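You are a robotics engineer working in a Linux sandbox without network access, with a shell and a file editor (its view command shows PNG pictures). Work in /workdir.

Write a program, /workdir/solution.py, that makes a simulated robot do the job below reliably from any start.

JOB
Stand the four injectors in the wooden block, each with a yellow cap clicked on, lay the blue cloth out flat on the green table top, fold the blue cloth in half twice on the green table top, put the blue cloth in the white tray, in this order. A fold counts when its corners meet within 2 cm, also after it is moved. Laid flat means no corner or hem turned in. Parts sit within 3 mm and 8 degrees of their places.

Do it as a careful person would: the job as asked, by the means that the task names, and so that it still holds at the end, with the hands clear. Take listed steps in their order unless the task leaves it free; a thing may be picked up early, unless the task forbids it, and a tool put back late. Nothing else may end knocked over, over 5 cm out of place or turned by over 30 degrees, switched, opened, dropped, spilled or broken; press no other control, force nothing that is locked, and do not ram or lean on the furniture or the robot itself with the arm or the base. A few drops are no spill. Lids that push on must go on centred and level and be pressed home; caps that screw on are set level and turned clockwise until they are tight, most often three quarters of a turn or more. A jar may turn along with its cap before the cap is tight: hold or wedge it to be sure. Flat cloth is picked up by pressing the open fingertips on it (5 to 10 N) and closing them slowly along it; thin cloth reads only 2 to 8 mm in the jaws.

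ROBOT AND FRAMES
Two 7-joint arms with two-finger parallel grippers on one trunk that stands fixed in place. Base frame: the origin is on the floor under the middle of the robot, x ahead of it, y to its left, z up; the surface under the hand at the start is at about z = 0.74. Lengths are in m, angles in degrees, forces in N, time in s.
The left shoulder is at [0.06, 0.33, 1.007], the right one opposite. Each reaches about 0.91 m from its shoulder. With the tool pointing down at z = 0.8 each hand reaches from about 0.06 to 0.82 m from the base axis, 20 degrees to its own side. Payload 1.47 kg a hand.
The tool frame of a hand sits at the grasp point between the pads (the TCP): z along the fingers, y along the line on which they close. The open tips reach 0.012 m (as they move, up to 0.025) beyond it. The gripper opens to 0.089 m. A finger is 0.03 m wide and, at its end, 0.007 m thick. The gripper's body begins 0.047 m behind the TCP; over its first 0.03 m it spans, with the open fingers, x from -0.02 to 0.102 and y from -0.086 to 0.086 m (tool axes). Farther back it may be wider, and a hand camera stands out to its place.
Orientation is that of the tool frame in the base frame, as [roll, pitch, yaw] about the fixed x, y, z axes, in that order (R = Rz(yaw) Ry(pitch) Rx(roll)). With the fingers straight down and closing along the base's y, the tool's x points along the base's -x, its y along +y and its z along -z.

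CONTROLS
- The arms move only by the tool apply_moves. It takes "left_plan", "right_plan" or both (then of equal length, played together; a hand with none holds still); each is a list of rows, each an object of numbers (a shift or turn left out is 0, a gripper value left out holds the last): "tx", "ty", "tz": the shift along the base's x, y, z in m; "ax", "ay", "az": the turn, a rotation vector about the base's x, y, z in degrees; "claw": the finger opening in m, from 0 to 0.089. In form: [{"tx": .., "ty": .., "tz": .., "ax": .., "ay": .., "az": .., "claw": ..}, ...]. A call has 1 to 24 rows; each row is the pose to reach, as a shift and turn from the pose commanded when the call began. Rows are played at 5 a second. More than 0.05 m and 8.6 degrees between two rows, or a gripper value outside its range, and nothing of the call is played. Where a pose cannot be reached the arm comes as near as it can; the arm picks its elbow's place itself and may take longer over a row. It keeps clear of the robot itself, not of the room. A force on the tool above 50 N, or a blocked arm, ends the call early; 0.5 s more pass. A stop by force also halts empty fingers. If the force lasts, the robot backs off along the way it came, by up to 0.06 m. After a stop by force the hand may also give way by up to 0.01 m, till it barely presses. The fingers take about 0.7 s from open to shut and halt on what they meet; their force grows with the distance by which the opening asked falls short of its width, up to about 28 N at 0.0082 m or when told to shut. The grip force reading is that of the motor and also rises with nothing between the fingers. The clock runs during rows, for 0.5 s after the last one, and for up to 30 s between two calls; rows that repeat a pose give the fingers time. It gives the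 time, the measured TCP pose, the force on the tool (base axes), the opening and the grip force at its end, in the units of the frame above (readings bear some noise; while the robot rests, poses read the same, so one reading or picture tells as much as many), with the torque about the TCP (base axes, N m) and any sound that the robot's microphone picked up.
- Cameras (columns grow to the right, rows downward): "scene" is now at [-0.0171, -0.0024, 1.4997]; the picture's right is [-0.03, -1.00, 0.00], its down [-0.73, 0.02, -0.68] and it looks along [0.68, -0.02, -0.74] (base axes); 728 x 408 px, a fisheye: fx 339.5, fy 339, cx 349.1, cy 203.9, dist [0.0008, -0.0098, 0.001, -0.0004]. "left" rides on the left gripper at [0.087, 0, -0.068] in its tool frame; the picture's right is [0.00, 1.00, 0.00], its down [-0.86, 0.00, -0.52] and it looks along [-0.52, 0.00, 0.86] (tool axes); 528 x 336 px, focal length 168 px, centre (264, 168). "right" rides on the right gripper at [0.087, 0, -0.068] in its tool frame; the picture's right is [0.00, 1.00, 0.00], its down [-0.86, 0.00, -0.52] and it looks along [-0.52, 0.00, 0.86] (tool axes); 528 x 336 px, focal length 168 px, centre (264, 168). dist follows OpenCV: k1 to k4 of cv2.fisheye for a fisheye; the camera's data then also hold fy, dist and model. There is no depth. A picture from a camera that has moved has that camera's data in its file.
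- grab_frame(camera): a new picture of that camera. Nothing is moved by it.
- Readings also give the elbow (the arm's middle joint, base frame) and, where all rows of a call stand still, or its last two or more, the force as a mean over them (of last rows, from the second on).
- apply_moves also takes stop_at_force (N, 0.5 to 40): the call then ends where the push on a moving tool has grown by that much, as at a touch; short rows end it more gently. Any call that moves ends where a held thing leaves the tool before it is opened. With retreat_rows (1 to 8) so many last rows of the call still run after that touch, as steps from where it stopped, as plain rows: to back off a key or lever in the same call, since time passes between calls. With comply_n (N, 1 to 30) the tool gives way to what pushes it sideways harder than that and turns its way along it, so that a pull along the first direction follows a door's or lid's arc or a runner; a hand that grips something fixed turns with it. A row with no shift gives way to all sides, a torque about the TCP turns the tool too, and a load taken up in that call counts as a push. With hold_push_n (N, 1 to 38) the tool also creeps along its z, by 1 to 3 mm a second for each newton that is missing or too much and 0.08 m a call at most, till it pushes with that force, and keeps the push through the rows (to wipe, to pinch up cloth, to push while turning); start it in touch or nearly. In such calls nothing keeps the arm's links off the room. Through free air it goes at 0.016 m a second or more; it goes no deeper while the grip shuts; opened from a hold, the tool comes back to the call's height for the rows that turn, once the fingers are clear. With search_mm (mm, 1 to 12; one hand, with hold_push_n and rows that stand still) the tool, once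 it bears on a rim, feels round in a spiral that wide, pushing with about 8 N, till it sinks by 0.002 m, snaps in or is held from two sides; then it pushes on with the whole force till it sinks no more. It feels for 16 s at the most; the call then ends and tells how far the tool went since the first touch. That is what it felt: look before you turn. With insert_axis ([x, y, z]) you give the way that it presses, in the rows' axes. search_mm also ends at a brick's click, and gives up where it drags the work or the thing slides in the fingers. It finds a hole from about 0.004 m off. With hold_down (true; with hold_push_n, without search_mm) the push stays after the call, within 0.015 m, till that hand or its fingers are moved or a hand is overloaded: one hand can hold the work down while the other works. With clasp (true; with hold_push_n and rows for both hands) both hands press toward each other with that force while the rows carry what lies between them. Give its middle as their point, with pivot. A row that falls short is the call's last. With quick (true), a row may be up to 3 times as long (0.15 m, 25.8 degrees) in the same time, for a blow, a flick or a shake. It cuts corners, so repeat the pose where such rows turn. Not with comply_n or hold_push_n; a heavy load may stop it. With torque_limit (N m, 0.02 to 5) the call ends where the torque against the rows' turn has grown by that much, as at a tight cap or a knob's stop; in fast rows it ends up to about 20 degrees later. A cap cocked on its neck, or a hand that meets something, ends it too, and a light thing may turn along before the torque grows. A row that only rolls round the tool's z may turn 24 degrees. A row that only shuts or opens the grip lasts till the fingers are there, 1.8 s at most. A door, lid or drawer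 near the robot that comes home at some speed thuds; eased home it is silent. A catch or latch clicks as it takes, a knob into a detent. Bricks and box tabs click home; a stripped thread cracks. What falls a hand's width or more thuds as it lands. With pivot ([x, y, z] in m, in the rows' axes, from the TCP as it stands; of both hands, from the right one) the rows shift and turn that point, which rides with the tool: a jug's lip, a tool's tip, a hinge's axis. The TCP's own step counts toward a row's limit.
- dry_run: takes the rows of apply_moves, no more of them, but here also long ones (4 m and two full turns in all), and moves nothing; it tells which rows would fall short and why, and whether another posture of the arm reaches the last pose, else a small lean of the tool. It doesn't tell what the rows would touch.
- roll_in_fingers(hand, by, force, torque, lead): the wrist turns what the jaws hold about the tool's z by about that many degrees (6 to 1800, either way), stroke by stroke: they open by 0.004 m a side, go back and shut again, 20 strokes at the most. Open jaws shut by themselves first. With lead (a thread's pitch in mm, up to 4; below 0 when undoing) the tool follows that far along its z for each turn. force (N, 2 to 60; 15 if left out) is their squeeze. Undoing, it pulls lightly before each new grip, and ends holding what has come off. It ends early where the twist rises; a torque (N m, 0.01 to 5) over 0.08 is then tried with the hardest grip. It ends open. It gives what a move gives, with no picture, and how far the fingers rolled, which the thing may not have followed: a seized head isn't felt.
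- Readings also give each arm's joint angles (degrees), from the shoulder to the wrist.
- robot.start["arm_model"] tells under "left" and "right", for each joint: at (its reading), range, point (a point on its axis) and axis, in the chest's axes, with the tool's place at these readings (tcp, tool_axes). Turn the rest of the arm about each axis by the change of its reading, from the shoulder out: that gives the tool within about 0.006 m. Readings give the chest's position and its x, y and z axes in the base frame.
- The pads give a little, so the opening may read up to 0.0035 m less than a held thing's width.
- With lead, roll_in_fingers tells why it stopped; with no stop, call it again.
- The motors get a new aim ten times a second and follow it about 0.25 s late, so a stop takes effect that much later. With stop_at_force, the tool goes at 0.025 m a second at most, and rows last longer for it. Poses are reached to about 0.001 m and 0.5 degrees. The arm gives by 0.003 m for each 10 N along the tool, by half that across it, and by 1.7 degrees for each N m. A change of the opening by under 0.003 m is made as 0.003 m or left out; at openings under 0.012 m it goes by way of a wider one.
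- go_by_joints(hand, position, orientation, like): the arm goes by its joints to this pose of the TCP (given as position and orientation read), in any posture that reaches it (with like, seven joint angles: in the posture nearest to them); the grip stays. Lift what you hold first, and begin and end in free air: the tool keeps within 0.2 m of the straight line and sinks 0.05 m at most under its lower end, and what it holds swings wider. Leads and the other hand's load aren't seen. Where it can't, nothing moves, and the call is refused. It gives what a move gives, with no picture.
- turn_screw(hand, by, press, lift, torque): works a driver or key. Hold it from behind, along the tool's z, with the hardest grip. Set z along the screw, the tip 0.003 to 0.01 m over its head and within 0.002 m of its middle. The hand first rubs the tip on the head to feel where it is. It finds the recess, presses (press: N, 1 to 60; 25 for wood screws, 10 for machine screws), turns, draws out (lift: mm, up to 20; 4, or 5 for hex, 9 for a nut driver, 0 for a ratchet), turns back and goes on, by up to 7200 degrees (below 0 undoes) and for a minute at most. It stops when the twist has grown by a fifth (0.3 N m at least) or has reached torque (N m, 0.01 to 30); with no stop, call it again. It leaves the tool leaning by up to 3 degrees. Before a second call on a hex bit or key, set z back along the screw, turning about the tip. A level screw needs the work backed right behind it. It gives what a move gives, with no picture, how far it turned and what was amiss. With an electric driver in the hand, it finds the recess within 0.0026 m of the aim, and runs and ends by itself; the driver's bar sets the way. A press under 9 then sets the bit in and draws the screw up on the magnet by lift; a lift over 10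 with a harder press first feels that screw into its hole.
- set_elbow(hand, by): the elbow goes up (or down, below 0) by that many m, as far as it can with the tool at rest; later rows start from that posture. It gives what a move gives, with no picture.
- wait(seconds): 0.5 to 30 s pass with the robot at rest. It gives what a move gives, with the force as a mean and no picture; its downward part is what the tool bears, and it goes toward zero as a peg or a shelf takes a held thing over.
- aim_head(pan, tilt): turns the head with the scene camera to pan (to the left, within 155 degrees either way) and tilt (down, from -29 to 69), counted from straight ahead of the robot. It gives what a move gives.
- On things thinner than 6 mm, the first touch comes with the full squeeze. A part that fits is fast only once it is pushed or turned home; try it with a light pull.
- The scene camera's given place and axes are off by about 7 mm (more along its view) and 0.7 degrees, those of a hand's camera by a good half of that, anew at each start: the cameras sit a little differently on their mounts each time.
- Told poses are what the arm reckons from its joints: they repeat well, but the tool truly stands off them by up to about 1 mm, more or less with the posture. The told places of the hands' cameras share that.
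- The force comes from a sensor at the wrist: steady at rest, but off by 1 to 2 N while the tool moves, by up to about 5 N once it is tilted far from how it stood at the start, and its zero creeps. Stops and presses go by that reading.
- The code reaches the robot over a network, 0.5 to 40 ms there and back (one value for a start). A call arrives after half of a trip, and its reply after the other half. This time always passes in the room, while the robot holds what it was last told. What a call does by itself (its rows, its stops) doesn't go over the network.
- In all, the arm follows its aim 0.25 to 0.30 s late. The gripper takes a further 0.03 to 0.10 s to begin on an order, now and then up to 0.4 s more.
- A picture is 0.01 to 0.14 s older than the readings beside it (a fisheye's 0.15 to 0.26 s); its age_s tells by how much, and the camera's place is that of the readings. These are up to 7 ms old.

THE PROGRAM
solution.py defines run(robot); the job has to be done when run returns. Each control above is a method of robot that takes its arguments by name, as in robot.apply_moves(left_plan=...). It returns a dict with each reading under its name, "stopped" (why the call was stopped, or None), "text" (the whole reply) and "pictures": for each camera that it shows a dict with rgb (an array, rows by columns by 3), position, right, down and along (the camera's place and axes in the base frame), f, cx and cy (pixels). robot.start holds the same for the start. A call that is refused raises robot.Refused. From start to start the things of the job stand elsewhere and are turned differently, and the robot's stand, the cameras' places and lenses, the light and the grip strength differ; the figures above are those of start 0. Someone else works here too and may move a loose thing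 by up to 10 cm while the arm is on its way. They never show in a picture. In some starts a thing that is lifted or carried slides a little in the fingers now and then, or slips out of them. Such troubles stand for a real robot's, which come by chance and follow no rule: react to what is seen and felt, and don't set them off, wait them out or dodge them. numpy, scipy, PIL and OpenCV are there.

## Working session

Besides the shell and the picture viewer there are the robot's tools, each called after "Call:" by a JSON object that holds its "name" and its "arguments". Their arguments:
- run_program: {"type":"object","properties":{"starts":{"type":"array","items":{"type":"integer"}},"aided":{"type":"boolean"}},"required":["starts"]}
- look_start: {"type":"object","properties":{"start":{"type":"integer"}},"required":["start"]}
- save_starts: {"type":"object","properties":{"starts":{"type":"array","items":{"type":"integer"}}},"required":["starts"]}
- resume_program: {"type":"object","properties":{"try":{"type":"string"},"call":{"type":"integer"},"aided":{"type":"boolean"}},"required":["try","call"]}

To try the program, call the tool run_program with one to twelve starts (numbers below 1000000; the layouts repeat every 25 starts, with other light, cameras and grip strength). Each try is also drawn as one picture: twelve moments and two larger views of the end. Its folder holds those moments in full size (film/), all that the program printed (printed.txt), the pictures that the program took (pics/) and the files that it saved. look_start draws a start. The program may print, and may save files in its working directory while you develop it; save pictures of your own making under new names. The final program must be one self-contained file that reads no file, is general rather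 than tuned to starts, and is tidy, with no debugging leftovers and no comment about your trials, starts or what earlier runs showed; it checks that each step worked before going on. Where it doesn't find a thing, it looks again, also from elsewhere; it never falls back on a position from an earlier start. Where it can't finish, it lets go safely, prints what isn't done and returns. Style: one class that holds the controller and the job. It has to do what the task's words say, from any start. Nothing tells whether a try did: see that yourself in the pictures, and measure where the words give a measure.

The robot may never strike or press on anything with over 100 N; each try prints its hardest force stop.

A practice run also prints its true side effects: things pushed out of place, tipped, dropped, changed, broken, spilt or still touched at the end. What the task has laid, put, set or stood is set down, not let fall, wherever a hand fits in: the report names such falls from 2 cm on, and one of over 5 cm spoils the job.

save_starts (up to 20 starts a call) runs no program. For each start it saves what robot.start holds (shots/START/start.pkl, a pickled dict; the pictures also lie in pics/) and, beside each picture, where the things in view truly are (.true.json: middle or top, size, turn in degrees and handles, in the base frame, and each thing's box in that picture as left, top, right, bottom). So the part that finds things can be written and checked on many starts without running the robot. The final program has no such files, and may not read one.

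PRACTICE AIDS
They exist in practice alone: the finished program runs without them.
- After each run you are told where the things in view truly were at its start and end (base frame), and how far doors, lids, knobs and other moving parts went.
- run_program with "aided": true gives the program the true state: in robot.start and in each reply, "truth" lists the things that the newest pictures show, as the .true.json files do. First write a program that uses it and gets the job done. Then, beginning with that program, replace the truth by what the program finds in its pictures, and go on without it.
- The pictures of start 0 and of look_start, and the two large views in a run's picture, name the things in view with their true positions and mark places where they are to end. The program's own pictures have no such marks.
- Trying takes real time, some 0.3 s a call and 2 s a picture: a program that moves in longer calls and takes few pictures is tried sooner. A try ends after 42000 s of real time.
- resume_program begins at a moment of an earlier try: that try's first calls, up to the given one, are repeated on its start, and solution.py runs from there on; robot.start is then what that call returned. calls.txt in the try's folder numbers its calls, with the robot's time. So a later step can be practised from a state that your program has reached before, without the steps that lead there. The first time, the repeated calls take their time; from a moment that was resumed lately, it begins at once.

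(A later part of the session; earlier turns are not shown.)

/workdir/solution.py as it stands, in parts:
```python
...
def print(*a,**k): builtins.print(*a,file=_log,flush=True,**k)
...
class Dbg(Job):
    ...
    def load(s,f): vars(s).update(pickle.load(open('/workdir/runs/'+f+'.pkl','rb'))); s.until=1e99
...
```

```bash
cd /workdir && cat dev/14_cloth.py && cat dev/06_cloth.py && cat dev/e52.py dev/e43.py x.sh dev/ecommon.py
```

```text
    # ------------------------------------------------------------------ handling the cloth

    def choose_spot(self):
        """The roomiest place near the table's front edge for the cloth to lie flat."""
        scene, board = self.scene, self.scene.boxes["board"]
        grid = level_grid(at(board.top + [0.1, -0.4, 0], scene.table + 0.008), (0.3, 0.4), 0.005)
        views = [self.watch("right", at(board.top + [0.08, side, 0], scene.table + 0.36), grid[20:-20:20, 20:-20:20].reshape(-1, 3), attitude(0, -15))
                 for side in (-0.55, -0.4)]
        taken = ndimage.binary_dilation(evidence(views, "gaudy", grid)[0] > 0.45) & (inside_by(scene.edges, grid) > 0.02)
        taken |= np.min([box_distance(box, grid) for box in scene.boxes.values()], axis=0) < 0.003
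        room = ndimage.distance_transform_cdt(~taken, metric="chessboard") * 0.005 - CLOTH / 2
        brink = np.abs(inside_by(scene.edges, grid) - CLOTH / 2 - 0.022)
        score = np.minimum(room, 0.04) - 2 * brink - 0.05 * np.abs(grid[..., 1] - board.top[1] + 0.35)
        self.taken = grid[taken]
        self.spot = at(grid[np.unravel_index(np.argmax(score), score.shape)], scene.table)
        if DEBUG: print('spot', self.spot - board.top, room.flat[np.argmax(score)])

    def see_cloth(self, hand="right", near=None):
        """Look at the cloth from above, and from other places if it is not all in view."""
        near, cloth = self.spot if near is None else near, None
        for shift in ((0, 0), (0, -0.25), (0.15, 0), (0, 0.15)):
            middle = at(near + at(shift, 0) if cloth is None else cloth.middle, self.scene.table)
            targets = middle + lattice((-0.17, 0, 0.17), (-0.22, 0, 0.22), [0])
            back = min(0.7 - middle[0], 0)
            views = [self.watch(hand, middle + [back, side, 0.37], targets, attitude(0, -15)) for side in (0.06, -0.06)]
            cloth = find_cloth(views, self.scene)
            if cloth is not None and cloth.whole and apart(cloth.middle, middle) < 0.2:
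                break
        if cloth is None:
            raise Trouble("the blue cloth is not to be seen on the table")
        cloth.views = views
        return cloth

    def awkwardness(self, hand, poses, opening):
        """The arm's worst strain at some poses, and much more where the hand lacks room there."""
        points = placed(gripper_points(opening), poses)
        fingers = gripper_points(opening)[:, 2] > -0.02
        points[:, fingers, 2] = np.maximum(points[:, fingers, 2], self.scene.table + 0.009)
        gap = clearance(obstacles(self.scene), points).min()
        return max(0.9, *(strain(self.posture(hand, *pose)) for pose in poses)) + 500 * max(0.01 - gap, 0)

    def pinch_pose(self, hand, spot, yaw, opening, pitches=range(-32, 25, 8)):
        """How awkward it is to have both open fingertips just above the table at a spot, and the best pose for it."""
        options = []
        for pitch in pitches:
            axes = attitude(yaw, pitch)
            place = at(spot, self.scene.table + 0.009 + 0.012 * abs(axes[2, 0])) - axes[:, 2] * tip_reach(opening)
            options.append((self.awkwardness(hand, [(place, axes), (place + UP * 0.07, axes)], opening) + abs(pitch) / 40, (place, axes)))
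        return min(options, key=lambda option: option[0])

    def part_arms(self):
        """Take both hands out to their sides, whichever of them is in the other's way."""
        for hand in ("right", "left", "right"):
            self.park(hand)

    def come_down(self, poses, opening):
        """Bring the hands to poses just above the cloth, from their own sides if they meet closely; tell whether they got there."""
        if not all(within_reach(self.posture(hand, *pose), 25) for hand, pose in poses.items()):
            return False
        spare = max(0.16 - np.ptp([place[1] for place, _ in poses.values()]), 0) / 2 * (len(poses) - 1)
        middle = np.mean([place for place, _ in poses.values()], axis=0)
        above = {hand: self.leaning(hand, place + [0, SIDE[hand] * spare, 0.07] + (place - middle) * 3 * spare, axes) for hand, (place, axes) in poses.items()}
        order = sorted(poses, key=lambda hand: apart(self.position(hand), self.spot))
        for hands in (order, order[::-1]):
            if all(self.travel(hand, above[hand], opening) for hand in hands):
                self.follow({hand: [(place + UP * 0.04, axes)] * bool(spare) + [(place, axes)] for hand, (place, axes) in poses.items()}, step=0.02)
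                if all(np.linalg.norm(self.position(hand) - poses[hand][0]) < 0.012 for hand in poses):
                    return True
            self.part_arms()
        return False

    def bear_down(self, hands, force):
        self.call("apply_moves", **{hand + "_plan": [{}] * 3 for hand in hands}, hold_push_n=force)

    def slide_fingers(self, hands, force, goal=0.0, still=np.zeros(3)):
        """Press the fingertips down, and close or open them slowly along what they rest on; still points to one that keeps its place."""
        self.bear_down(hands, force)
        for _ in range(4):
            start = min(map(self.width, hands))
            step = np.copysign(0.007, goal - start)
            openings = [width for width in np.arange(start + step, goal - step / 2, step) if width > 0.0125] + [goal] * (2 if goal else 4)
            shifts = [still[:2] * (max(start, 0.008) - max(width, 0.008)) * 0.52 + [0.0002 * (-1) ** index, 0] for index, width in enumerate(openings)]
            rows = [dict(zip(("tx", "ty", "claw"), map(float, (*shift, width)))) for shift, width in zip(shifts, openings)]
            if not self.call("apply_moves", **{hand + "_plan": rows for hand in hands}, hold_push_n=force)["stopped"]:
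                break

    def pinch(self, spots, opening=0.046, force=9, tries=3, widths=(0.0018, 0.0095), **options):
        """Press the open fingertips on the cloth and close them along it; spots gives each hand its place and yaw."""
        hands = list(spots)
        for wider, aside in ((0, 0), (0.007, 0.003), (0.014, -0.003))[:tries]:
            poses = {hand: self.pinch_pose(hand, spot + heading(yaw + 90) * aside, yaw, opening + wider, *pitches)
                     for hand, (spot, yaw, *pitches) in spots.items() if hand in hands}
            if max(cost for cost, _ in poses.values()) > 4 or not self.come_down({hand: poses[hand][1] for hand in hands}, opening + wider):
                return False
            self.slide_fingers(hands, force, **options)
            self.follow({hand: [self.position(hand) + UP * 0.012] for hand in hands}, step=0.01)
            if DEBUG: print('  #%d pinch' % self.n, {hand: ((self.tips(hand) - self.spot).round(3), round(spots[hand][1]), self.width(hand)) for hand in hands})
            hands = [hand for hand in hands if not widths[0] < self.width(hand) < widths[1]]
            if not hands:
                return True
            self.let_go(*hands)
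        return False

    def tips(self, hand):
        """Where the shut fingertips are."""
        return self.position(hand) + TIP * self.axes(hand)[:, 2]

    def has_cloth(self, *hands):
        return all(0.0008 < self.width(hand) < 0.02 for hand in hands)

    def pinch_tip(self, hand, tip, inward, goal, depth=0.031):
        """The spot for a ridge along the middle of a tip, with the yaw from which its heading turns best to the goal."""
        spot, turn = tip + inward * depth, wrap(goal - bearing(inward))
        azimuth = self.azimuth(hand, spot)
        turn += azimuth - self.azimuth(hand, self.spot)
        self.facing[hand] = min((0, 180), key=lambda flip: max(abs(wrap(bearing(inward) + flip - azimuth) + part * turn) for part in (0, 1)))
        return {hand: (spot, bearing(inward) + self.facing[hand])}

    def carry(self, paths, headings, step=0.03, roll=0.0, slant=0.0):
        """Lead the fingertips through their points, the held cloth turned to these headings as far as the wrists allow."""
        poses = {}
        for hand, path in paths.items():
            axes, azimuth = self.axes(hand), self.azimuth(hand, self.position(hand))
            yaw = azimuth + wrap(bearing(axes[:, 0] + np.cross(axes[:, 1], -UP)) - azimuth)
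            yaw += wrap(headings[hand] + self.facing[hand] - yaw)
            yaws = [np.clip(yaw, *(self.azimuth(hand, point) + np.array([-155, 155]))) for point in path]
            poses[hand] = [self.leaning(hand, point, trailing(yaw, roll, slant), TIP) for point, yaw in zip(path, yaws)]
        self.follow(poses, step=step)
        return self.has_cloth(*paths)

    def lift(self, hands, by):
        self.follow({hand: [self.leaning(hand, self.tips(hand) + by, self.axes(hand), TIP)] for hand in hands}, step=0.02)

    def let_go(self, *hands, opening=0.03):
        self.grip(hands, opening)
        backs = {hand: self.position(hand) - self.axes(hand)[:, 2] * 0.045 for hand in hands}
        self.follow({hand: [back, back + UP * 0.05] for hand, back in backs.items()}, step=0.02)

    def release(self):
        """Bring the cloth down well within the table, if a hand still has it, and let go."""
        hands = [hand for hand in HANDS if self.has_cloth(hand)]
        for hand in set(HANDS) - set(hands):
            self.park(hand)
        if hands and max(self.tips(hand)[2] for hand in hands) > self.scene.table + 0.03:
            middle = np.mean([self.tips(hand) for hand in hands], axis=0)
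            ways = at(self.spot + [0.03, -0.03, 0], middle[2]) - middle, self.spot + [0.03, -0.03, 0.025] - middle
            self.follow({hand: [self.position(hand) + way for way in ways] for hand in hands}, step=0.03)
        if hands:
            self.let_go(*hands)
        if "left" in hands:
            self.park("left")

    def tighten(self, most):
        """Draw the hands apart until the cloth between them is taut; give half their distance."""
        way = unit(self.position("left") - self.position("right"))
        self.call("wait", seconds=0.5)
        rest = (self.force("right") - self.force("left")) @ way / 2
        while True:
            half = np.linalg.norm(self.tips("left") - self.tips("right")) / 2
            pull = (self.force("right") - self.force("left")) @ way / 2 - rest
            if DEBUG: print('   taut %.4f %.2f' % (half, pull), self.width("left"), self.width("right"))
            if pull > 0.8 or half > most or not self.has_cloth(*HANDS):
                return half
            if not self.follow({hand: [self.position(hand) + way * SIDE[hand] * 0.003] for hand in HANDS}):
                return half

    def clear_until(self, start, end):
        """The farthest point on the way from start to end that leaves room for the fingers."""
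        points = start + np.linspace(0, 1, 41)[:, None] * (end - start)
        room = np.minimum(np.linalg.norm(points[:, None, :2] - self.taken[:, :2], axis=2).min(axis=1) - 0.03, inside_by(self.scene.edges, points) - 0.012)
        blocked = np.flatnonzero(room < min(room[0], 0))
        return points[blocked[0] - 1] if len(blocked) else end

    def stroke_poses(self, hand, start, end, way, lean):
        """The poses with the shut fingertips just above the ends of a stroke, broadside to a direction and leaning that way."""
        options = []
        for shorter, side, tilt in product((0, 0.02, 0.04, 0.06), (90, -90), (lean, lean - 15, lean - 30)):
            axes = spin(np.cross(UP, [max(way[0], 0), way[1], 0]) * np.radians(tilt)) @ attitude(bearing(way) + side)
            poses = [self.leaning(hand, at(spot, self.scene.table + 0.009), axes, TIP) for spot in (start - way * shorter, end)]
            twist = abs(wrap(bearing(way) + side - self.azimuth(hand, start)))
            options.append((self.awkwardness(hand, poses, 0.0) + 40 * shorter + (lean - tilt) / 40 + twist / 400, poses))
        return min(options, key=lambda option: option[0])[1]

    def sweep(self, paths, force=7):
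        """Press the shut fingertips on the cloth at the first poses of their paths, and draw them along the others."""
        if not self.come_down({hand: path[0] for hand, path in paths.items()}, 0.0):
            return
        self.bear_down(paths, force)
        self.follow({hand: [(place + UP * (self.position(hand) - path[0][0]), axes) for place, axes in path[1:]] for hand, path in paths.items()},
                    step=0.015, hold_push_n=force, stop_at_force=18)
        if DEBUG: print('  #%d drag' % self.n, *[(hand[0], ((paths[hand][0][0] - self.spot)[:2] * 1000).round(), ((self.tips(hand) - self.spot) * 1000).round(), self.force(hand).round()) for hand in paths], self.state["stopped"] or '')
        self.lift(paths, UP * 0.07)

    def drag(self, strokes):
        """Draw the cloth along in straight strokes; strokes gives each hand its start and end."""
        middle, paths = np.mean([start for start, _ in strokes.values()], axis=0), {}
        for hand, (start, end) in strokes.items():
            way, lean = (start - middle, 12) if len(strokes) > 1 else (end - start, 0)
            paths[hand] = self.stroke_poses(hand, start, self.clear_until(start, end), unit(at(way, 0)), lean)
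        self.sweep(paths)

    def rim_spot(self, cloth, way):
        """A place on the table just within the cloth's rim, as far out in a direction as there is one."""
        outline = cloth.outline[inside_by(self.scene.edges, cloth.outline) > 0]
        offsets = outline - cloth.middle
        rim = outline[np.argmax(offsets @ way - 0.3 * np.abs(offsets @ np.cross(UP, way)))]
        return rim + inward_from(cloth, rim) * 0.02

    def fetch(self, cloth):
        """Drag the cloth by its rim across its spot, or lift it there from the tray or the board."""
        if min(box_distance(box, cloth.middle) for box in self.scene.boxes.values()) > 0.04:
            way = unit(at(self.spot + [0.04, 0, 0] - cloth.middle, 0))
            self.drag({"right": (self.rim_spot(cloth, heading(bearing(way) + 20)), self.spot + [0.04, 0, 0] + way * 0.09)})
            return
        self.park("right")
        spot = min((cloth.middle, *(cloth.middle + cloth.corners) / 2), key=lambda spot: self.pinch_pose("left", spot, 0, 0.046)[0])
        self.facing["left"] = 0
        if self.pinch({"left": (spot, 0)}, widths=(0.0015, 0.02)):
            self.carry({"left": [spot + [-0.03, -0.03, 0.3], self.spot + [0.15, 0, 0.3], self.spot + [0, -0.1, 0.02]]}, {"left": 0})

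    def pull_out(self, cloth, direction, other=None):
        """Draw two places of the cloth's rim, opposite ones if no other is named, toward where they belong when it lies flat."""
        ways = dict(zip(HANDS, (heading(direction), heading(direction + 180 if other is None else other))))
        self.drag({hand: (self.rim_spot(cloth, way), self.spot + way * (CLOTH / 2 - 0.012) / np.abs(way).max()) for hand, way in ways.items()})

    def take_edge(self, cloth, edge):
        """Pinch the two corners at the ends of an edge."""
        spots = {}
        for hand, tip in zip(HANDS, edge):
            spots.update(self.pinch_tip(hand, tip, inward_from(cloth, tip), -SIDE[hand] * 135))
        return self.pinch(spots)

    def carry_edge(self, middles, half, turn=0.0):
        """Lead the middle of the edge that the hands hold through these points, turned so far from lying across."""
        return self.carry({hand: [middle + heading(turn + 90) * SIDE[hand] * half for middle in middles] for hand in HANDS},
                          {hand: turn - SIDE[hand] * 135 for hand in HANDS})

    def lay_flat(self):
        """Let the cloth hang from two corners in front of the table, and draw it on over the edge, which combs it out."""
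        left, right = map(self.tips, HANDS)
        half, turn = min(apart(left, right) / 2 - 0.005, 0.118), wrap(bearing(left - right) - 90)
        middle, brink = at((left + right) / 2, self.spot[2]), self.spot - [inside_by(self.scene.edges, self.spot), 0, 0]
        self.lift(HANDS, UP * 0.04)
        for part in (0.0, 0.33, 0.67, 1.0):
            if not self.carry_edge([middle + (self.spot - middle) * part + UP * (0.15 + 0.18 * part)], half, turn * (1 - part)):
                return False
        half = self.tighten(0.15)
        path = [(-0.035, 0.33), (-0.035, 0.14), (0.04, 0.07), (0.14, 0.03), (0.25, 0.012)]
        return self.carry_edge([brink + [x, 0, z] for x, z in path] + [self.spot + [0.135, 0, 0.005]], half)

    def shake_out(self, cloth):
        """Let the cloth hang from one corner, so that its folds fall open, and draw it on to the table again."""
        tip = min(cloth.corners, key=lambda corner: corner[0] + corner[1])
        if self.pinch(self.pinch_tip("right", tip, inward_from(cloth, tip), 90), 0.04, 5):
            path = [(0, -0.08, 0.2), (0, 0.08, 0.46), (0, 0.08, 0.4), (0.02, -0.05, 0.15), (0.03, -0.2, 0.02)]
            self.carry({"right": [self.spot + point for point in path]}, {"right": 90})

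    def turn_cloth(self, cloth, way):
        """Turn the cloth on the table by a quarter, to the left (1) or to the right (-1)."""
        paths = {}
        for hand in HANDS:
            radius = SIDE[hand] * np.clip(extent(cloth, cloth.middle, heading(90 - 45 * way) * SIDE[hand]) - 0.04, 0.07, 0.15)
            paths[hand] = [self.leaning(hand, at(middle + heading(90 + turn) * radius, self.scene.table + 0.009),
                                        attitude(self.azimuth(hand, self.spot) + turn), TIP)
                           for middle, turn in zip(np.linspace(cloth.middle, self.spot, 7), np.linspace(-45, 45, 7) * way)]
        self.sweep(paths)

    def wipe_hem(self, cloth):
        """Slide the cloth's near side out over the table's edge and back, which turns out a hem that lies under it."""
        starts = cloth.middle + (edge_of(cloth, -1) - cloth.middle) * [0.55, 0.7, 0]
        self.drag({hand: (start, start - [0.1, 0, 0]) for hand, start in zip(HANDS, starts)})
        self.release()
        self.pull_out(self.see_cloth(), 45, -45)

    def spread_cloth(self, folded):
        """Pull the cloth out, comb it over the table's edge, wipe out its hems and square it up, until it lies flat at its spot."""
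        squares, pulls, combs, wipes, diagonal, way, combed = 0, 0, 0, 0, 0, 0, np.nan
        targets = self.spot + np.array([heading(angle) for angle in (-135, -45, 45, 135)]) * CLOTH / np.sqrt(2)
        for step in range(100):
            cloth = self.see_cloth()
            misses, edge = np.linalg.norm(cloth.corners - targets, axis=1), best_edge(cloth, combed)
            ready = edge and (pulls >= 4 or cloth.share > 0.7) and edge.cost < 2.2 + 0.1 * pulls ** 2
            if DEBUG: print('  flat %.4f' % unflatness(cloth), (misses * 1000).round(), edge and (round(edge.cost, 1), round(edge.turn)))
            if unflatness(cloth) < min(0.0055 + 0.001 * squares + 0.0005 * combs, 0.0105) and misses.max() < 0.025:
                return cloth
            if apart(cloth.middle, self.spot) > 0.14:
                self.fetch(cloth)
            elif folded or pulls > 8:
                self.shake_out(cloth)
                folded, pulls, combed = False, 0, np.nan
            elif cloth.share > (0.8 if squares < 2 else 0.92) and misses.max() < 0.08 and squares < 4:
                diagonal = 1 - diagonal if squares else np.argmax(misses[:2] + misses[2:])
                self.pull_out(cloth, 45 + 90 * diagonal)
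                squares += 1
            elif combs and not pulls and wipes < 4 and cloth.share > 0.8 and unflatness(cloth) < 0.05:
                way = way or np.sign(np.argmax(np.linalg.norm(cloth.corners - cloth.frame, axis=1)) - 1.5)
                self.turn_cloth(cloth, way)
                self.release()
                self.wipe_hem(self.see_cloth())
                squares, wipes, combed = 1, wipes + 1, combed + 90 * way
            elif ready and abs(edge.turn) > 105:
                self.turn_cloth(cloth, -np.sign(edge.turn))
                pulls, combed = pulls + 1, combed - 90 * np.sign(edge.turn)
            elif ready and self.take_edge(cloth, edge.ends):
                self.lay_flat()
                squares, pulls, combs, wipes, way, combed = 0, 0, combs + 1, 0, 0, 0
            else:
                self.release()
                self.pull_out(cloth, (25, 160, 70, 115)[step % 4])
                pulls += 1
            self.release()
        raise Trouble("the blue cloth does not come to lie flat")

# ---------------------------------------------------------------------- the cloth's outline

def find_cloth(views, scene):
    """The patch of the table that all views show blue: its points, outline and share of the whole cloth."""
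    step = 0.002
    grid = level_grid(at(scene.boxes["board"].top + [0.15, -0.38, 0], scene.table + 0.003), (0.4, 0.56), step)
    shown, count = np.ones(grid.shape[:2]), np.zeros(grid.shape[:2])
    for view in views:
        pixels = project(view, grid)
        seen = sample(view.free, pixels) > 0.99
        shown, count = np.where(seen, np.minimum(shown, sample(view.maps["cloth"], pixels)), shown), count + seen
    mask = (shown > 0.5) & (count > 0) & (inside_by(scene.edges, grid) > -0.015) & (box_distance(scene.boxes["basket"], grid) > 0.03)
    labels, _ = ndimage.label(ndimage.binary_opening(mask))
    sizes = np.bincount(labels.ravel())[1:]
    if not len(sizes) or sizes.max() * step ** 2 < 0.04 * CLOTH ** 2:
        return None
    mask = ndimage.binary_fill_holes(labels == 1 + np.argmax(sizes))
    columns, rows = max(cv2.findContours(mask.astype(np.uint8), cv2.RETR_EXTERNAL, cv2.CHAIN_APPROX_NONE)[0], key=len)[:, 0].T
    cloth = Record(points=grid[mask], outline=grid[rows, columns], share=mask.sum() * (step / CLOTH) ** 2,
                   whole=count[ndimage.binary_dilation(mask, iterations=2)].min() > 0)
    cloth.middle = cloth.points.mean(axis=0)
    box = cv2.boxPoints(cv2.minAreaRect(cloth.outline[:, :2].astype(np.float32)))
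    cloth.frame = np.array(sorted((at(corner, grid[0, 0, 2]) for corner in box), key=lambda corner: bearing(corner - cloth.middle)))
    sides = [unit(b - a) for a, b in zip(cloth.frame, np.roll(cloth.frame, -1, axis=0))]
    cloth.corners = np.array([cloth.outline[np.argmax(cloth.outline @ (before - after))] for before, after in zip(np.roll(sides, 1, axis=0), sides)])
    return cloth


def inward_from(cloth, tip, reach=0.06):
    """The direction from a tip of the outline into the cloth."""
    return unit(cloth.points[np.linalg.norm(cloth.points - tip, axis=1) < reach].mean(axis=0) - tip)


def edge_of(cloth, way):
    """The two far (1) or near (-1) corners, the left one first."""
    corners = cloth.corners[np.argsort(-way * cloth.corners[:, 0])[:2]]
    return corners[np.argsort(-corners[:, 1])]


def crease_of(cloth):
    """The middle of the folded cloth's left side, and the direction in which that side faces."""
    outward, middle = heading(wrap(bearing(cloth.frame[1] - cloth.frame[0]), 90) + 90), cloth.frame.mean(axis=0)
    return middle + outward * extent(cloth, middle, outward), outward


def extent(cloth, start, way):
    """How far the cloth reaches from a place in a direction."""
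    offsets = cloth.outline - start
    return (offsets @ way)[np.abs(offsets @ np.cross(UP, way)) < 0.02].max(initial=0)


def sharp_tips(cloth):
    """The tips of the outline, clockwise, each with the angle that the cloth fills around it."""
    outline = cloth.outline[::2]
    distances = np.linalg.norm(outline[:, None, :2] - cloth.points[::3, :2], axis=2)
    area = 3 * cloth.share * CLOTH ** 2 / len(cloth.points)
    angles = np.mean([(distances < reach).sum(axis=1) * area / (np.pi * reach ** 2) * 360 for reach in (0.025, 0.05)], axis=0)
    near = np.linalg.norm(outline[:, None] - outline, axis=2) < 0.03
    tips = [(outline[index], angles[index]) for index in range(len(outline))
            if angles[index] < 145 and index == np.argmin(np.where(near[index], angles, 360))]
    return sorted(tips, key=lambda tip: -bearing(tip[0] - cloth.middle))


def whole_edges(cloth):
    """Pairs of tips that may be the ends of one side, each with a cost; the left end first, as seen from the cloth."""
    edges = []
    for (left, left_angle), (right, right_angle) in permutations(sharp_tips(cloth), 2):
        outward = np.cross(UP, unit(right - left))
        beyond = ((cloth.points - left) @ outward > 0.01).mean()
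        cost = abs(apart(left, right) - CLOTH) / 0.02 + (abs(left_angle - 100) + abs(right_angle - 100)) / 20 + beyond / 0.04
        edges.append(Record(ends=(left, right), turn=bearing(outward), cost=cost))
    return edges


def best_edge(cloth, combed):
    """The likeliest whole side, or None; one that faces the robot counts less, and so does the one last combed from."""
    edges = whole_edges(cloth)
    for edge in edges:
        edge.cost += 1.0 * (abs(edge.turn) > 105) + 2.5 * (abs(wrap(edge.turn - combed)) < 45)
    return min(edges, key=lambda edge: edge.cost, default=None)


def unflatness(cloth):
    """How far the outline falls short of the whole square: at its corners, in its size, or on average along two sides."""
    sizes = np.linalg.norm(cloth.frame[:2] - cloth.frame[1:3], axis=1)
    missing = sizes.prod() - cloth.share * CLOTH ** 2
    return max(np.linalg.norm(cloth.corners - cloth.frame, axis=1).max(), CLOTH + 0.003 - sizes.min(), missing / (2 * CLOTH))


def misfold(cloth, size):
    """How far the sides of the outline differ from those of a cloth folded to this depth and width."""
    sides = [np.linalg.norm(corners - np.roll(corners, -1, axis=0), axis=1).reshape(2, 2) for corners in (cloth.corners, cloth.frame)]
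    return np.abs(np.vstack(sides) - size - 0.003).max()


def is_folded(cloth, within):
    return misfold(cloth, (CLOTH / 2, CLOTH / 2)) < within


FROM=eval(open('/workdir/q.txt').read())
def run(robot):
  try:
    j=Dbg(robot); j.load('%s_start%d/st%d'%(FROM[START][0],START,FROM[START][1])); j.scene.views=[]
    across=unit(at(j.axes('left')[:,1]*np.sign(j.axes('left')[1,1]),0)); S=Record(spot=j.tips('left'),L=0,order=None); ahead=np.cross(across,UP)
    def K(tag,use=False):
        m,L=j.measure_strip(j.tips('left'),across); t=j.true('blue cloth'); k=np.array(t[0]['own_corners']); ref=at(j.tips('left'),.74)
        if S.order is None: o=np.argsort(-k[:,1]); S.order=[*sorted(o[:2],key=lambda i:-k[i,2]),*sorted(o[2:],key=lambda i:k[i,2])]
        print('> %-5s'%(tag),*['(%d,%d,%d)'%tuple(((p-ref)*1000).round()) for p in k[S.order]],'w%.1f'%(j.width('left')*1000),'z%.0f'%((j.position('left')[2]-tip_reach(j.width('left'))-.74)*1000),'L%.0f asym %.0f'%(L*1000,2000*(m-j.tips('left'))@across),'top%.0f'%(t[0]['top_z']*1000-740),'F',j.state['left_grasp_force'])
        S.L=L
        if use: S.spot=m
    def Z(z,opening=None,claw=True):
        op=j.width('left') if opening is None else opening
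        place,axes=j.pinch_pose("left",S.spot+across*0.0007,bearing(across)-90,op,[0])[1]
        j.move('left',place+UP*(z-0.009),axes,claw=opening if claw else None,step=0.012)
    def G(rest,goal,F=9): Z(0.009,float(np.clip(S.L-rest,0.022,OPEN))); j.slide_fingers(['left'],F,goal)
    def away(): Z(0.015,j.width('left')+0.006); Z(0.069,OPEN)
    def end(): j.shift('left',UP*0.04,step=0.01); K('up'); j.lift(['left'],UP*0.11); K('hang')
    K('start',True)
    exec(PLAN,dict(globals(),**locals()))
  except Exception:
    import traceback; print('>',traceback.format_exc())
FROM=eval(open('/workdir/q.txt').read())
def run(robot):
    j=Dbg(robot); j.load('%s_start%d/st%d'%(FROM[START][0],START,FROM[START][1])); j.scene.views=[]
    try:
        j.second_fold(j.see_cloth()); c=j.see_cloth(); print('  mis2 %.4f' % misfold(c, (CLOTH / 2, CLOTH / 2))); print(j.put_in_tray(c)); j.withdraw()
    except Exception:
        import traceback; print('>',traceback.format_exc())
#!/bin/bash
cd /workdir; printf 'PLAN="""%s"""\n' "$1" > /tmp/p.py; ./b.sh dev/e52.py /tmp/p.py
```

```bash
cd /workdir && for r in 132 133 134 135 136 137; do for d in runs/${r}*; do echo "== $d"; grep -h 'PLAN=' $d/solution.py 2>/dev/null | cut -c1-330; grep '^>' $d/log.txt; done; done; ls runs/137*; ./h.sh 115
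```

```text
== runs/132_start262
PLAN="""G(0.205,0.062,4); away(); K('s1',True); G(0.205,0.03,4); K('30'); j.slide_fingers(['left'],4); K('shut'); end()"""
> start (-67,152,3) (-67,152,1) (-65,-155,1) (-66,-155,7) w88.8 z69 L313 asym -4 top10 F 0.0
> s1    (-67,140,3) (-67,139,1) (-63,-143,1) (-64,-143,7) w88.8 z69 L290 asym -2 top26 F 0.0
> 30    (-69,113,2) (-69,117,1) (-62,-115,1) (-64,-113,8) w28.1 z2 L242 asym 5 top34 F 0.6
> shut  (-86,76,1) (-72,111,1) (-59,-114,1) (-60,-111,7) w11.6 z3 L232 asym 4 top34 F 26.8
> up    (-93,59,4) (-72,109,1) (-62,-96,1) (-64,-93,6) w4.0 z40 L213 asym 17 top71 F 27.8
> hang  (-92,7,82) (-64,-12,10) (-60,-10,41) (-65,-25,45) w4.0 z151 L140 asym -0 top182 F 27.4
== runs/133_start262
PLAN="""G(0.273,0.016); K('crease'); away(); K('s0',True); G(0.242,0.040); away(); K('s1',True); G(0.205,0); end()"""
> start (-67,152,3) (-67,152,1) (-65,-155,1) (-66,-155,7) w88.8 z69 L313 asym -4 top10 F 0.0
> crease (-69,139,2) (-69,142,1) (-67,-151,1) (-69,-139,8) w13.2 z2 L296 asym -3 top23 F 1.7
> s0    (-66,144,2) (-65,147,1) (-63,-156,1) (-66,-145,9) w88.8 z69 L302 asym -6 top22 F 0.0
> s1    (-65,142,2) (-63,147,1) (-61,-149,1) (-65,-136,7) w88.8 z69 L290 asym -0 top30 F 0.1
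> up    (-66,84,2) (-60,91,1) (-65,-97,1) (-69,-78,6) w3.3 z38 L187 asym -6 top93 F 27.6
> hang  (-58,24,50) (-54,2,34) (-56,4,36) (-65,-15,55) w3.3 z148 L140 asym 0 top203 F 27.9
== runs/134_start255
PLAN="""G(0.273,0.016); K('crease'); away(); K('s0',True); G(0.242,0.040); away(); K('s1',True); G(0.205,0); end()"""
> start (-67,152,2) (-64,150,1) (-66,-160,1) (-65,-156,10) w88.8 z68 L316 asym -5 top10 F 0.1
> crease (-70,140,2) (-68,139,1) (-67,-156,1) (-67,-142,9) w15.6 z2 L297 asym -2 top22 F 2.0
> s0    (-67,143,2) (-65,141,1) (-63,-160,1) (-64,-147,8) w88.8 z69 L300 asym -8 top20 F 0.0
> s1    (-65,144,2) (-63,142,1) (-62,-154,1) (-64,-140,8) w88.3 z69 L292 asym -3 top30 F 0.1
> up    (-68,108,2) (-65,109,1) (-71,-102,1) (-70,-84,7) w13.7 z36 L214 asym 10 top73 F 26.6
> hang  (-72,-6,26) (-67,-8,26) (-65,-13,31) (-61,-30,52) w13.7 z147 L140 asym -0 top183 F 25.8
== runs/135_start262
PLAN="""G(0.273,0); K('crease'); j.slide_fingers(['left'],9,0.042); away(); K('s0',True); G(0.242,0.040); away(); K('s1',True); G(0.205,0); end()"""
> start (-67,152,3) (-67,152,1) (-65,-155,1) (-66,-155,7) w88.8 z69 L313 asym -4 top10 F 0.0
> crease (-68,138,3) (-68,140,1) (-64,-150,1) (-66,-137,8) w2.3 z2 L291 asym -4 top33 F 10.7
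> s0    (-61,148,2) (-61,150,1) (-61,-163,1) (-65,-150,8) w88.8 z69 L308 asym -11 top17 F 0.1
> s1    (-61,144,2) (-60,145,1) (-61,-150,1) (-66,-137,9) w88.4 z69 L291 asym -4 top29 F 0.0
> up    (-63,104,3) (-62,104,1) (-58,-111,1) (-63,-92,6) w13.2 z37 L212 asym -3 top76 F 27.6
> hang  (-65,29,37) (-66,18,38) (-42,26,20) (-49,6,33) w13.2 z147 L140 asym -0 top183 F 27.6
== runs/136_start262
PLAN="""
> start (-67,152,3) (-67,152,1) (-65,-155,1) (-66,-155,7) w88.8 z69 L313 asym -4 top10 F 0.0
> s0    (-67,153,3) (-67,152,1) (-64,-155,1) (-68,-141,8) w88.4 z68 L309 asym 3 top18 F 0.1
> s1    (-67,142,3) (-67,141,1) (-63,-149,1) (-68,-135,8) w88.4 z68 L290 asym -3 top32 F 0.1
> up    (-69,94,3) (-69,94,1) (-64,-98,1) (-69,-80,7) w5.3 z37 L194 asym 2 top87 F 3.7
> hang  (-67,13,38) (-65,-2,36) (-63,-1,34) (-67,-19,53) w5.3 z147 L200 asym 60 top197 F 4.0
== runs/137_start255
PLAN="""
> start (-67,152,2) (-64,150,1) (-66,-160,1) (-65,-156,10) w88.8 z68 L316 asym -5 top10 F 0.1
> s0    (-68,153,2) (-65,152,1) (-64,-159,1) (-66,-142,8) w88.8 z69 L311 asym 4 top20 F 0.0
> s1    (-66,141,2) (-63,140,1) (-62,-151,1) (-66,-132,8) w88.3 z69 L288 asym -1 top33 F 0.1
> up    (-66,101,2) (-63,99,1) (-63,-105,1) (-66,-85,7) w9.6 z36 L205 asym 4 top80 F 25.5
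> open  (-68,102,2) (-65,101,1) (-65,-104,1) (-68,-84,9) w33.6 z18 L205 asym 7 top56 F 0.0
> up    (-68,83,2) (-65,81,1) (-70,-78,1) (-69,-60,5) w7.6 z36 L165 asym 7 top90 F 12.0
> hang  (-70,7,50) (-64,-4,48) (-68,-7,49) (-64,-25,72) w7.6 z146 L175 asym 35 top198 F 11.9
calls.txt
film
film.png
log.txt
pics
printed.txt
solution.py
228 DONE 661
229 DONE 982
234 DONE 471
236 DONE 781
250 
  #427 m1 6  2 op 78.8 w 4.3 asym -3.9 rest 197 S31(-13,-24)(-16,-24)(-21,-22) m2 4 | TRAY sp-252 S31(-13,-24)(-16,-24)(-21,-22) m 4 w0.0108 | TRAY sp15 S13(-3,2)(-4,1)(-7,7) m 8 | TRAY sp15 S13(-2,2)(-4,1)(-7,7) m 10 DONE 540
251 
  #182 m1 6  2 op 83.2 w 4.9 asym 19.6 rest 220 S116(55,-102)(44,-70)(43,-64) m2 42 DONE 238
252 
  #226 m1 7  2 op 82.4 w 4.7 asym 0.3 rest 200 S11(-3,-6)(2,-10)(-3,-3) m2 10 w0.0094 | TRAY sp19 S17(-4,1)(-1,-2)(-3,15) m 7 | TRAY sp19 S18(-4,1)(-1,-3)(-4,15) m 8 DONE 339
255 
  #253 m1 5  2 op 81.1 w 4.0 asym -19.1 rest 220 S56(13,-15)(16,-50)(50,-23) m2 48 DONE 309
256 
  #227 m1 5  2 op 82.3 w 4.4 asym 1.1 rest 200 S14(4,-10)(5,-11)(6,-4) m2 6 w0.0068 | TRAY sp17 S14(0,1)(-1,0)(1,9) m 11 | TRAY sp17 S14(0,0)(-2,0)(0,8) m 11 DONE 340
257 
  #212 m1 7  2 op 83.0 w 6.5 asym 1.2 rest 209 S15(-1,-9)(5,-13)(2,-5) m2 8 w0.0065 | TRAY sp24 S19(-3,0)(1,14)(1,-5) m 11 | TRAY sp25 S17(-3,0)(0,-5)(0,12) m 8 DONE 323
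262 
  #236 m1 5  2 op 81.8 w 4.0 asym 5.0 rest 204 S88(44,-76)(20,-70)(42,-70) m2 40 DONE 293
263 
  #355 m1 7  2 op 82.1 w 3.8 asym -1.3 rest 201 S17(5,-11)(4,-13)(9,-9) m2 4 w0.0083 | TRAY sp16 S18(2,1)(0,2)(7,11) m 14 | TRAY sp16 S19(2,1)(-1,2)(7,10) m 14 DONE 467
```

```bash
cd /workdir && cat dev/00_head.py && grep -n "def " dev/10_motion.py && grep -n -A14 "def leaning" dev/10_motion.py && grep -n -A32 "def follow" dev/10_motion.py; grep -n -A6 "def trailing" dev/*.py | head -12
```

```text
"""Stand four capped injectors in the block, then spread, fold and put away the blue cloth."""
from functools import lru_cache
from itertools import combinations, permutations, product
from types import SimpleNamespace as Record

import cv2
import numpy as np
from scipy import ndimage
from scipy.optimize import least_squares, minimize
from scipy.spatial.transform import Rotation

STEPS = ("stand the injectors in the block with their caps clicked on", "lay the blue cloth out flat",
         "fold it in half twice", "put it in the white tray")
HANDS = ("left", "right")
OTHER = {"left": "right", "right": "left"}
SIDE = {"left": 1.0, "right": -1.0}
UP = np.array([0.0, 0.0, 1.0])
DOWN = np.diag([1.0, -1.0, -1.0])
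OPEN = 0.089
TIP = 0.025
CLOTH = 0.31
ROOMY, TIGHT = 0.0028, 0.001
CAMERA_AT = np.array([0.087, 0.0, -0.068])
CAMERA_AXES = np.array([[0.0, 1.0, 0.0], [-0.8557, 0.0, -0.5175], [-0.5175, 0.0, 0.8557]]).T
TABLE_COLOUR = np.array([86, 110, 90], np.float32)


class Trouble(Exception):
    """A step could not be done."""


# ---------------------------------------------------------------------- geometry

def unit(v):
    v = np.asarray(v, float)
    return v / max(np.linalg.norm(v), 1e-12)


def apart(a, b):
    """The level distance between two places."""
    return float(np.hypot(a[0] - b[0], a[1] - b[1]))


def heading(degrees):
    return np.array([np.cos(np.radians(degrees)), np.sin(np.radians(degrees)), 0.0])


def bearing(v):
    return float(np.degrees(np.arctan2(v[1], v[0])))


def wrap(degrees, period=360.0):
    return (degrees + period / 2) % period - period / 2


def at(xy, z):
    return np.array([xy[0], xy[1], z], float)


def spin(vector):
    """The rotation matrix of a rotation vector in radians."""
    return cv2.Rodrigues(np.asarray(vector, float))[0]


def attitude(yaw, pitch=0.0, roll=0.0):
    """Tool axes, counted from fingers down and camera ahead; a pitch below 0 points the fingers ahead."""
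    return Rotation.from_euler("ZYX", [yaw, pitch, roll], degrees=True).as_matrix() @ DOWN


def trailing(yaw, roll, slant=0.0):
    """Tool axes rolled to let a cloth trail from the fingers, which slant toward the camera within the cloth's plane."""
    return Rotation.from_euler("ZXY", [yaw, roll, -slant], degrees=True).as_matrix() @ DOWN


def tip_reach(opening):
    """How far the fingertips stand beyond the TCP at this opening."""
    return -0.030 + np.sqrt(0.055 ** 2 - (opening / 2 - 0.009) ** 2)


def arm_chain(model, joints):
    """The tool's place and axes in the chest's frame, the Jacobian and the joints' places, at these joint angles."""
    turn, shift, points, axes = np.eye(3), np.zeros(3), [], []
    for point, axis, change in zip(model.point, model.axis, np.radians(joints - model.at)):
        points.append(turn @ point + shift)
        axes.append(turn @ axis)
        turn = turn @ spin(axis * change)
        shift = points[-1] - turn @ point
    place = turn @ model.tcp + shift
    return place, turn @ model.tool_axes.T, np.hstack([np.cross(axes, place - points), axes]).T, points


def strain(joints):
    """0 for a posture at ease, 1 and more near a joint's end, full stretch or the straight wrist."""
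    if joints is None:
        return np.inf
    return max(0.0, (-joints[1] - 30) / 35, (joints[3] - 130) / 30, (75 - joints[3]) / 35,
               (abs(joints[4]) - 60) / 60, (50 - joints[5]) / 30, (joints[5] - 125) / 30,
               (abs(joints[6]) - 125) / 40)


def within_reach(joints, elbow=58):
    return joints is not None and elbow < joints[3] < 164

5:    def __init__(self, robot):
28:    def call(self, name, **arguments):
35:    def position(self, hand):
38:    def axes(self, hand):
41:    def joints(self, hand):
44:    def width(self, hand):
47:    def force(self, hand):
52:    def azimuth(self, hand, place):
56:    def posture(self, hand, place, axes, near=None):
77:    def path_strain(self, hand, poses):
89:    def leaning(self, hand, place, axes, beyond=0.0, elbow=58):
101:    def steps(start, end, step, turn):
106:    def leg(start, end, count):
111:    def between(self, poses, step, turn):
116:    def pose(self, hand):
119:    def follow(self, paths, step=0.04, claws=None, **options):
145:    def move(self, hand, place, axes=None, claw=None, **options):
149:    def shift(self, hand, by, **options):
152:    def grip(self, hands, opening):
156:    def swing(self, hand, place, axes):
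168:    def raise_elbow(self, hand):
173:    def wound_up(self, hand):
177:    def route(self, room, body, poses, low):
195:    def travel(self, hand, goal, opening=None, held=None):
89:    def leaning(self, hand, place, axes, beyond=0.0, elbow=58):
90-        """The pose with the TCP, or a point beyond it, at a place, leaning out or in only as much as the reach demands."""
91-        across = heading(self.azimuth(hand, place) - 90)
92-        for lean in range(0, 76, 4) if apart(place, self.chest + self.models[hand].point[0]) > 0.4 else range(0, -62, -4):
93-            turned = spin(across * np.radians(lean)) @ axes
94-            if within_reach(self.posture(hand, place - beyond * turned[:, 2], turned), elbow):
95-                break
96-        return place - beyond * turned[:, 2], turned
97-
98-    # ------------------------------------------------------------------ moving
99-
100-    @staticmethod
101-    def steps(start, end, step, turn):
102-        angle = Rotation.from_matrix(end[1] @ start[1].T).magnitude()
103-        return max(int(np.ceil(max(np.linalg.norm(end[0] - start[0]) / step, np.degrees(angle) / turn) - 1e-6)), 1)
119:    def follow(self, paths, step=0.04, claws=None, **options):
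120-        """Lead the hands together through their waypoints, each a pose or a place; tell whether they got there."""
121-        while True:
122-            ends, tracks = {hand: self.pose(hand) for hand in paths}, {hand: [] for hand in paths}
123-            for points in zip(*paths.values()):
124-                starts = ends
125-                ends = {hand: (np.asarray(point[0], float), point[1]) if isinstance(point, tuple)
126-                        else (np.asarray(point, float), starts[hand][1]) for hand, point in zip(paths, points)}
127-                count = max(self.steps(starts[hand], ends[hand], step, 7.5) for hand in paths)
128-                for hand in paths:
129-                    tracks[hand] += self.leg(starts[hand], ends[hand], count)
130-            plans = {}
131-            for hand, track in tracks.items():
132-                place, axes = self.pose(hand)
133-                rows = [dict(zip(("tx", "ty", "tz", "ax", "ay", "az"), map(float, np.r_[
134-                    goal - place, Rotation.from_matrix(turned @ axes.T).as_rotvec(degrees=True)]))) for goal, turned in track[:22]]
135-                if claws and hand in claws:
136-                    rows = [dict(row, claw=float(claws[hand])) for row in rows]
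137-                plans[hand + "_plan"] = rows + rows[-1:] * (2 if len(track) <= 22 else 0)
138-            if self.call("apply_moves", **plans, **options)["stopped"]:
139-                return False
140-            missed = max(np.linalg.norm(self.position(hand) - track[:22][-1][0]) for hand, track in tracks.items())
141-            paths = {hand: track[22:] for hand, track in tracks.items()}
142-            if missed > 0.04 or not any(paths.values()):
143-                return missed < 0.005
144-
145-    def move(self, hand, place, axes=None, claw=None, **options):
146-        goal = (place, self.axes(hand) if axes is None else axes)
147-        return self.follow({hand: [goal]}, claws=None if claw is None else {hand: claw}, **options)
148-
149-    def shift(self, hand, by, **options):
150-        return self.move(hand, self.position(hand) + by, **options)
151-
dev/00_head.py:70:def trailing(yaw, roll, slant=0.0):
dev/00_head.py-71-    """Tool axes rolled to let a cloth trail from the fingers, which slant toward the camera within the cloth's plane."""
dev/00_head.py-72-    return Rotation.from_euler("ZXY", [yaw, roll, -slant], degrees=True).as_matrix() @ DOWN
dev/00_head.py-73-
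dev/00_head.py-74-
dev/00_head.py-75-def tip_reach(opening):
dev/00_head.py-76-    """How far the fingertips stand beyond the TCP at this opening."""
--
dev/built.py:70:def trailing(yaw, roll, slant=0.0):
dev/built.py-71-    """Tool axes rolled to let a cloth trail from the fingers, which slant toward the camera within the cloth's plane."""
dev/built.py-72-    return Rotation.from_euler("ZXY", [yaw, roll, -slant], degrees=True).as_matrix() @ DOWN
dev/built.py-73-
```

```bash
cd /workdir && tail -12 runs/137_start255/solution.py; for d in runs/115_start2{50,51,52,55,56,57,62,63} runs/110*; do echo -n "$(basename $d) "; python3 - "$d" <<'PY'
import sys,glob,pickle
f=sorted(glob.glob(sys.argv[1]+'/st*.pkl'),key=lambda s:int(s.split('/st')[-1][:-4]))[-1]
d=pickle.load(open(f,'rb')); print(d.get('spot',0) if 'spot' not in d or d['spot'] is None else d['spot'].round(2), round(d['scene'].boxes['tray'].yaw))
PY
done
```

```text
    def G(rest,goal,F=9): Z(0.009,float(np.clip(S.L-rest,0.022,OPEN))); j.slide_fingers(['left'],F,goal)
    def away(): Z(0.015,j.width('left')+0.006); Z(0.069,OPEN)
    def end(): j.shift('left',UP*0.04,step=0.01); K('up'); j.lift(['left'],UP*0.11); K('hang')
    K('start',True)
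    exec(PLAN,dict(globals(),**locals()))
  except Exception:
    import traceback; print('>',traceback.format_exc())
PLAN="""
Z(0.009,0.04); j.slide_fingers(['left'],9,0.022,across); away(); K('s0',True); G(0.242,0.040); away(); K('s1',True); G(0.205,0)
if j.width('left')>0.0095:
    j.shift('left',UP*0.04,step=0.01); K('up'); Z(0.018); j.grip('left',0.034); K('open',True); Z(0.009,0.034); j.slide_fingers(['left'],9)
end()"""
115_start250 [0.44 0.08 0.74] -7
115_start251 [ 0.5  -0.07  0.74] 0
115_start252 [ 0.44 -0.    0.74] -13
115_start255 [ 0.49 -0.05  0.74] -5
115_start256 [ 0.38 -0.06  0.74] 1
115_start257 [ 0.49 -0.01  0.74] -14
115_start262 [ 0.44 -0.01  0.74] 4
115_start263 [ 0.59 -0.12  0.74] 3
110_start225 [0.44 0.08 0.74] -7
110_start227 [0.43 0.   0.74] -13
110_start228 None -2
110_start229 None 0
110_start231 [ 0.39 -0.05  0.74] 1
110_start232 [ 0.5  -0.02  0.74] -13
110_start233 [ 0.59 -0.02  0.74] 0
110_start234 None -23
110_start235 [ 0.44 -0.01  0.74] -6
110_start236 None -12
110_start237 [ 0.44 -0.01  0.74] 4
110_start239 [ 0.48 -0.07  0.74] -13
```

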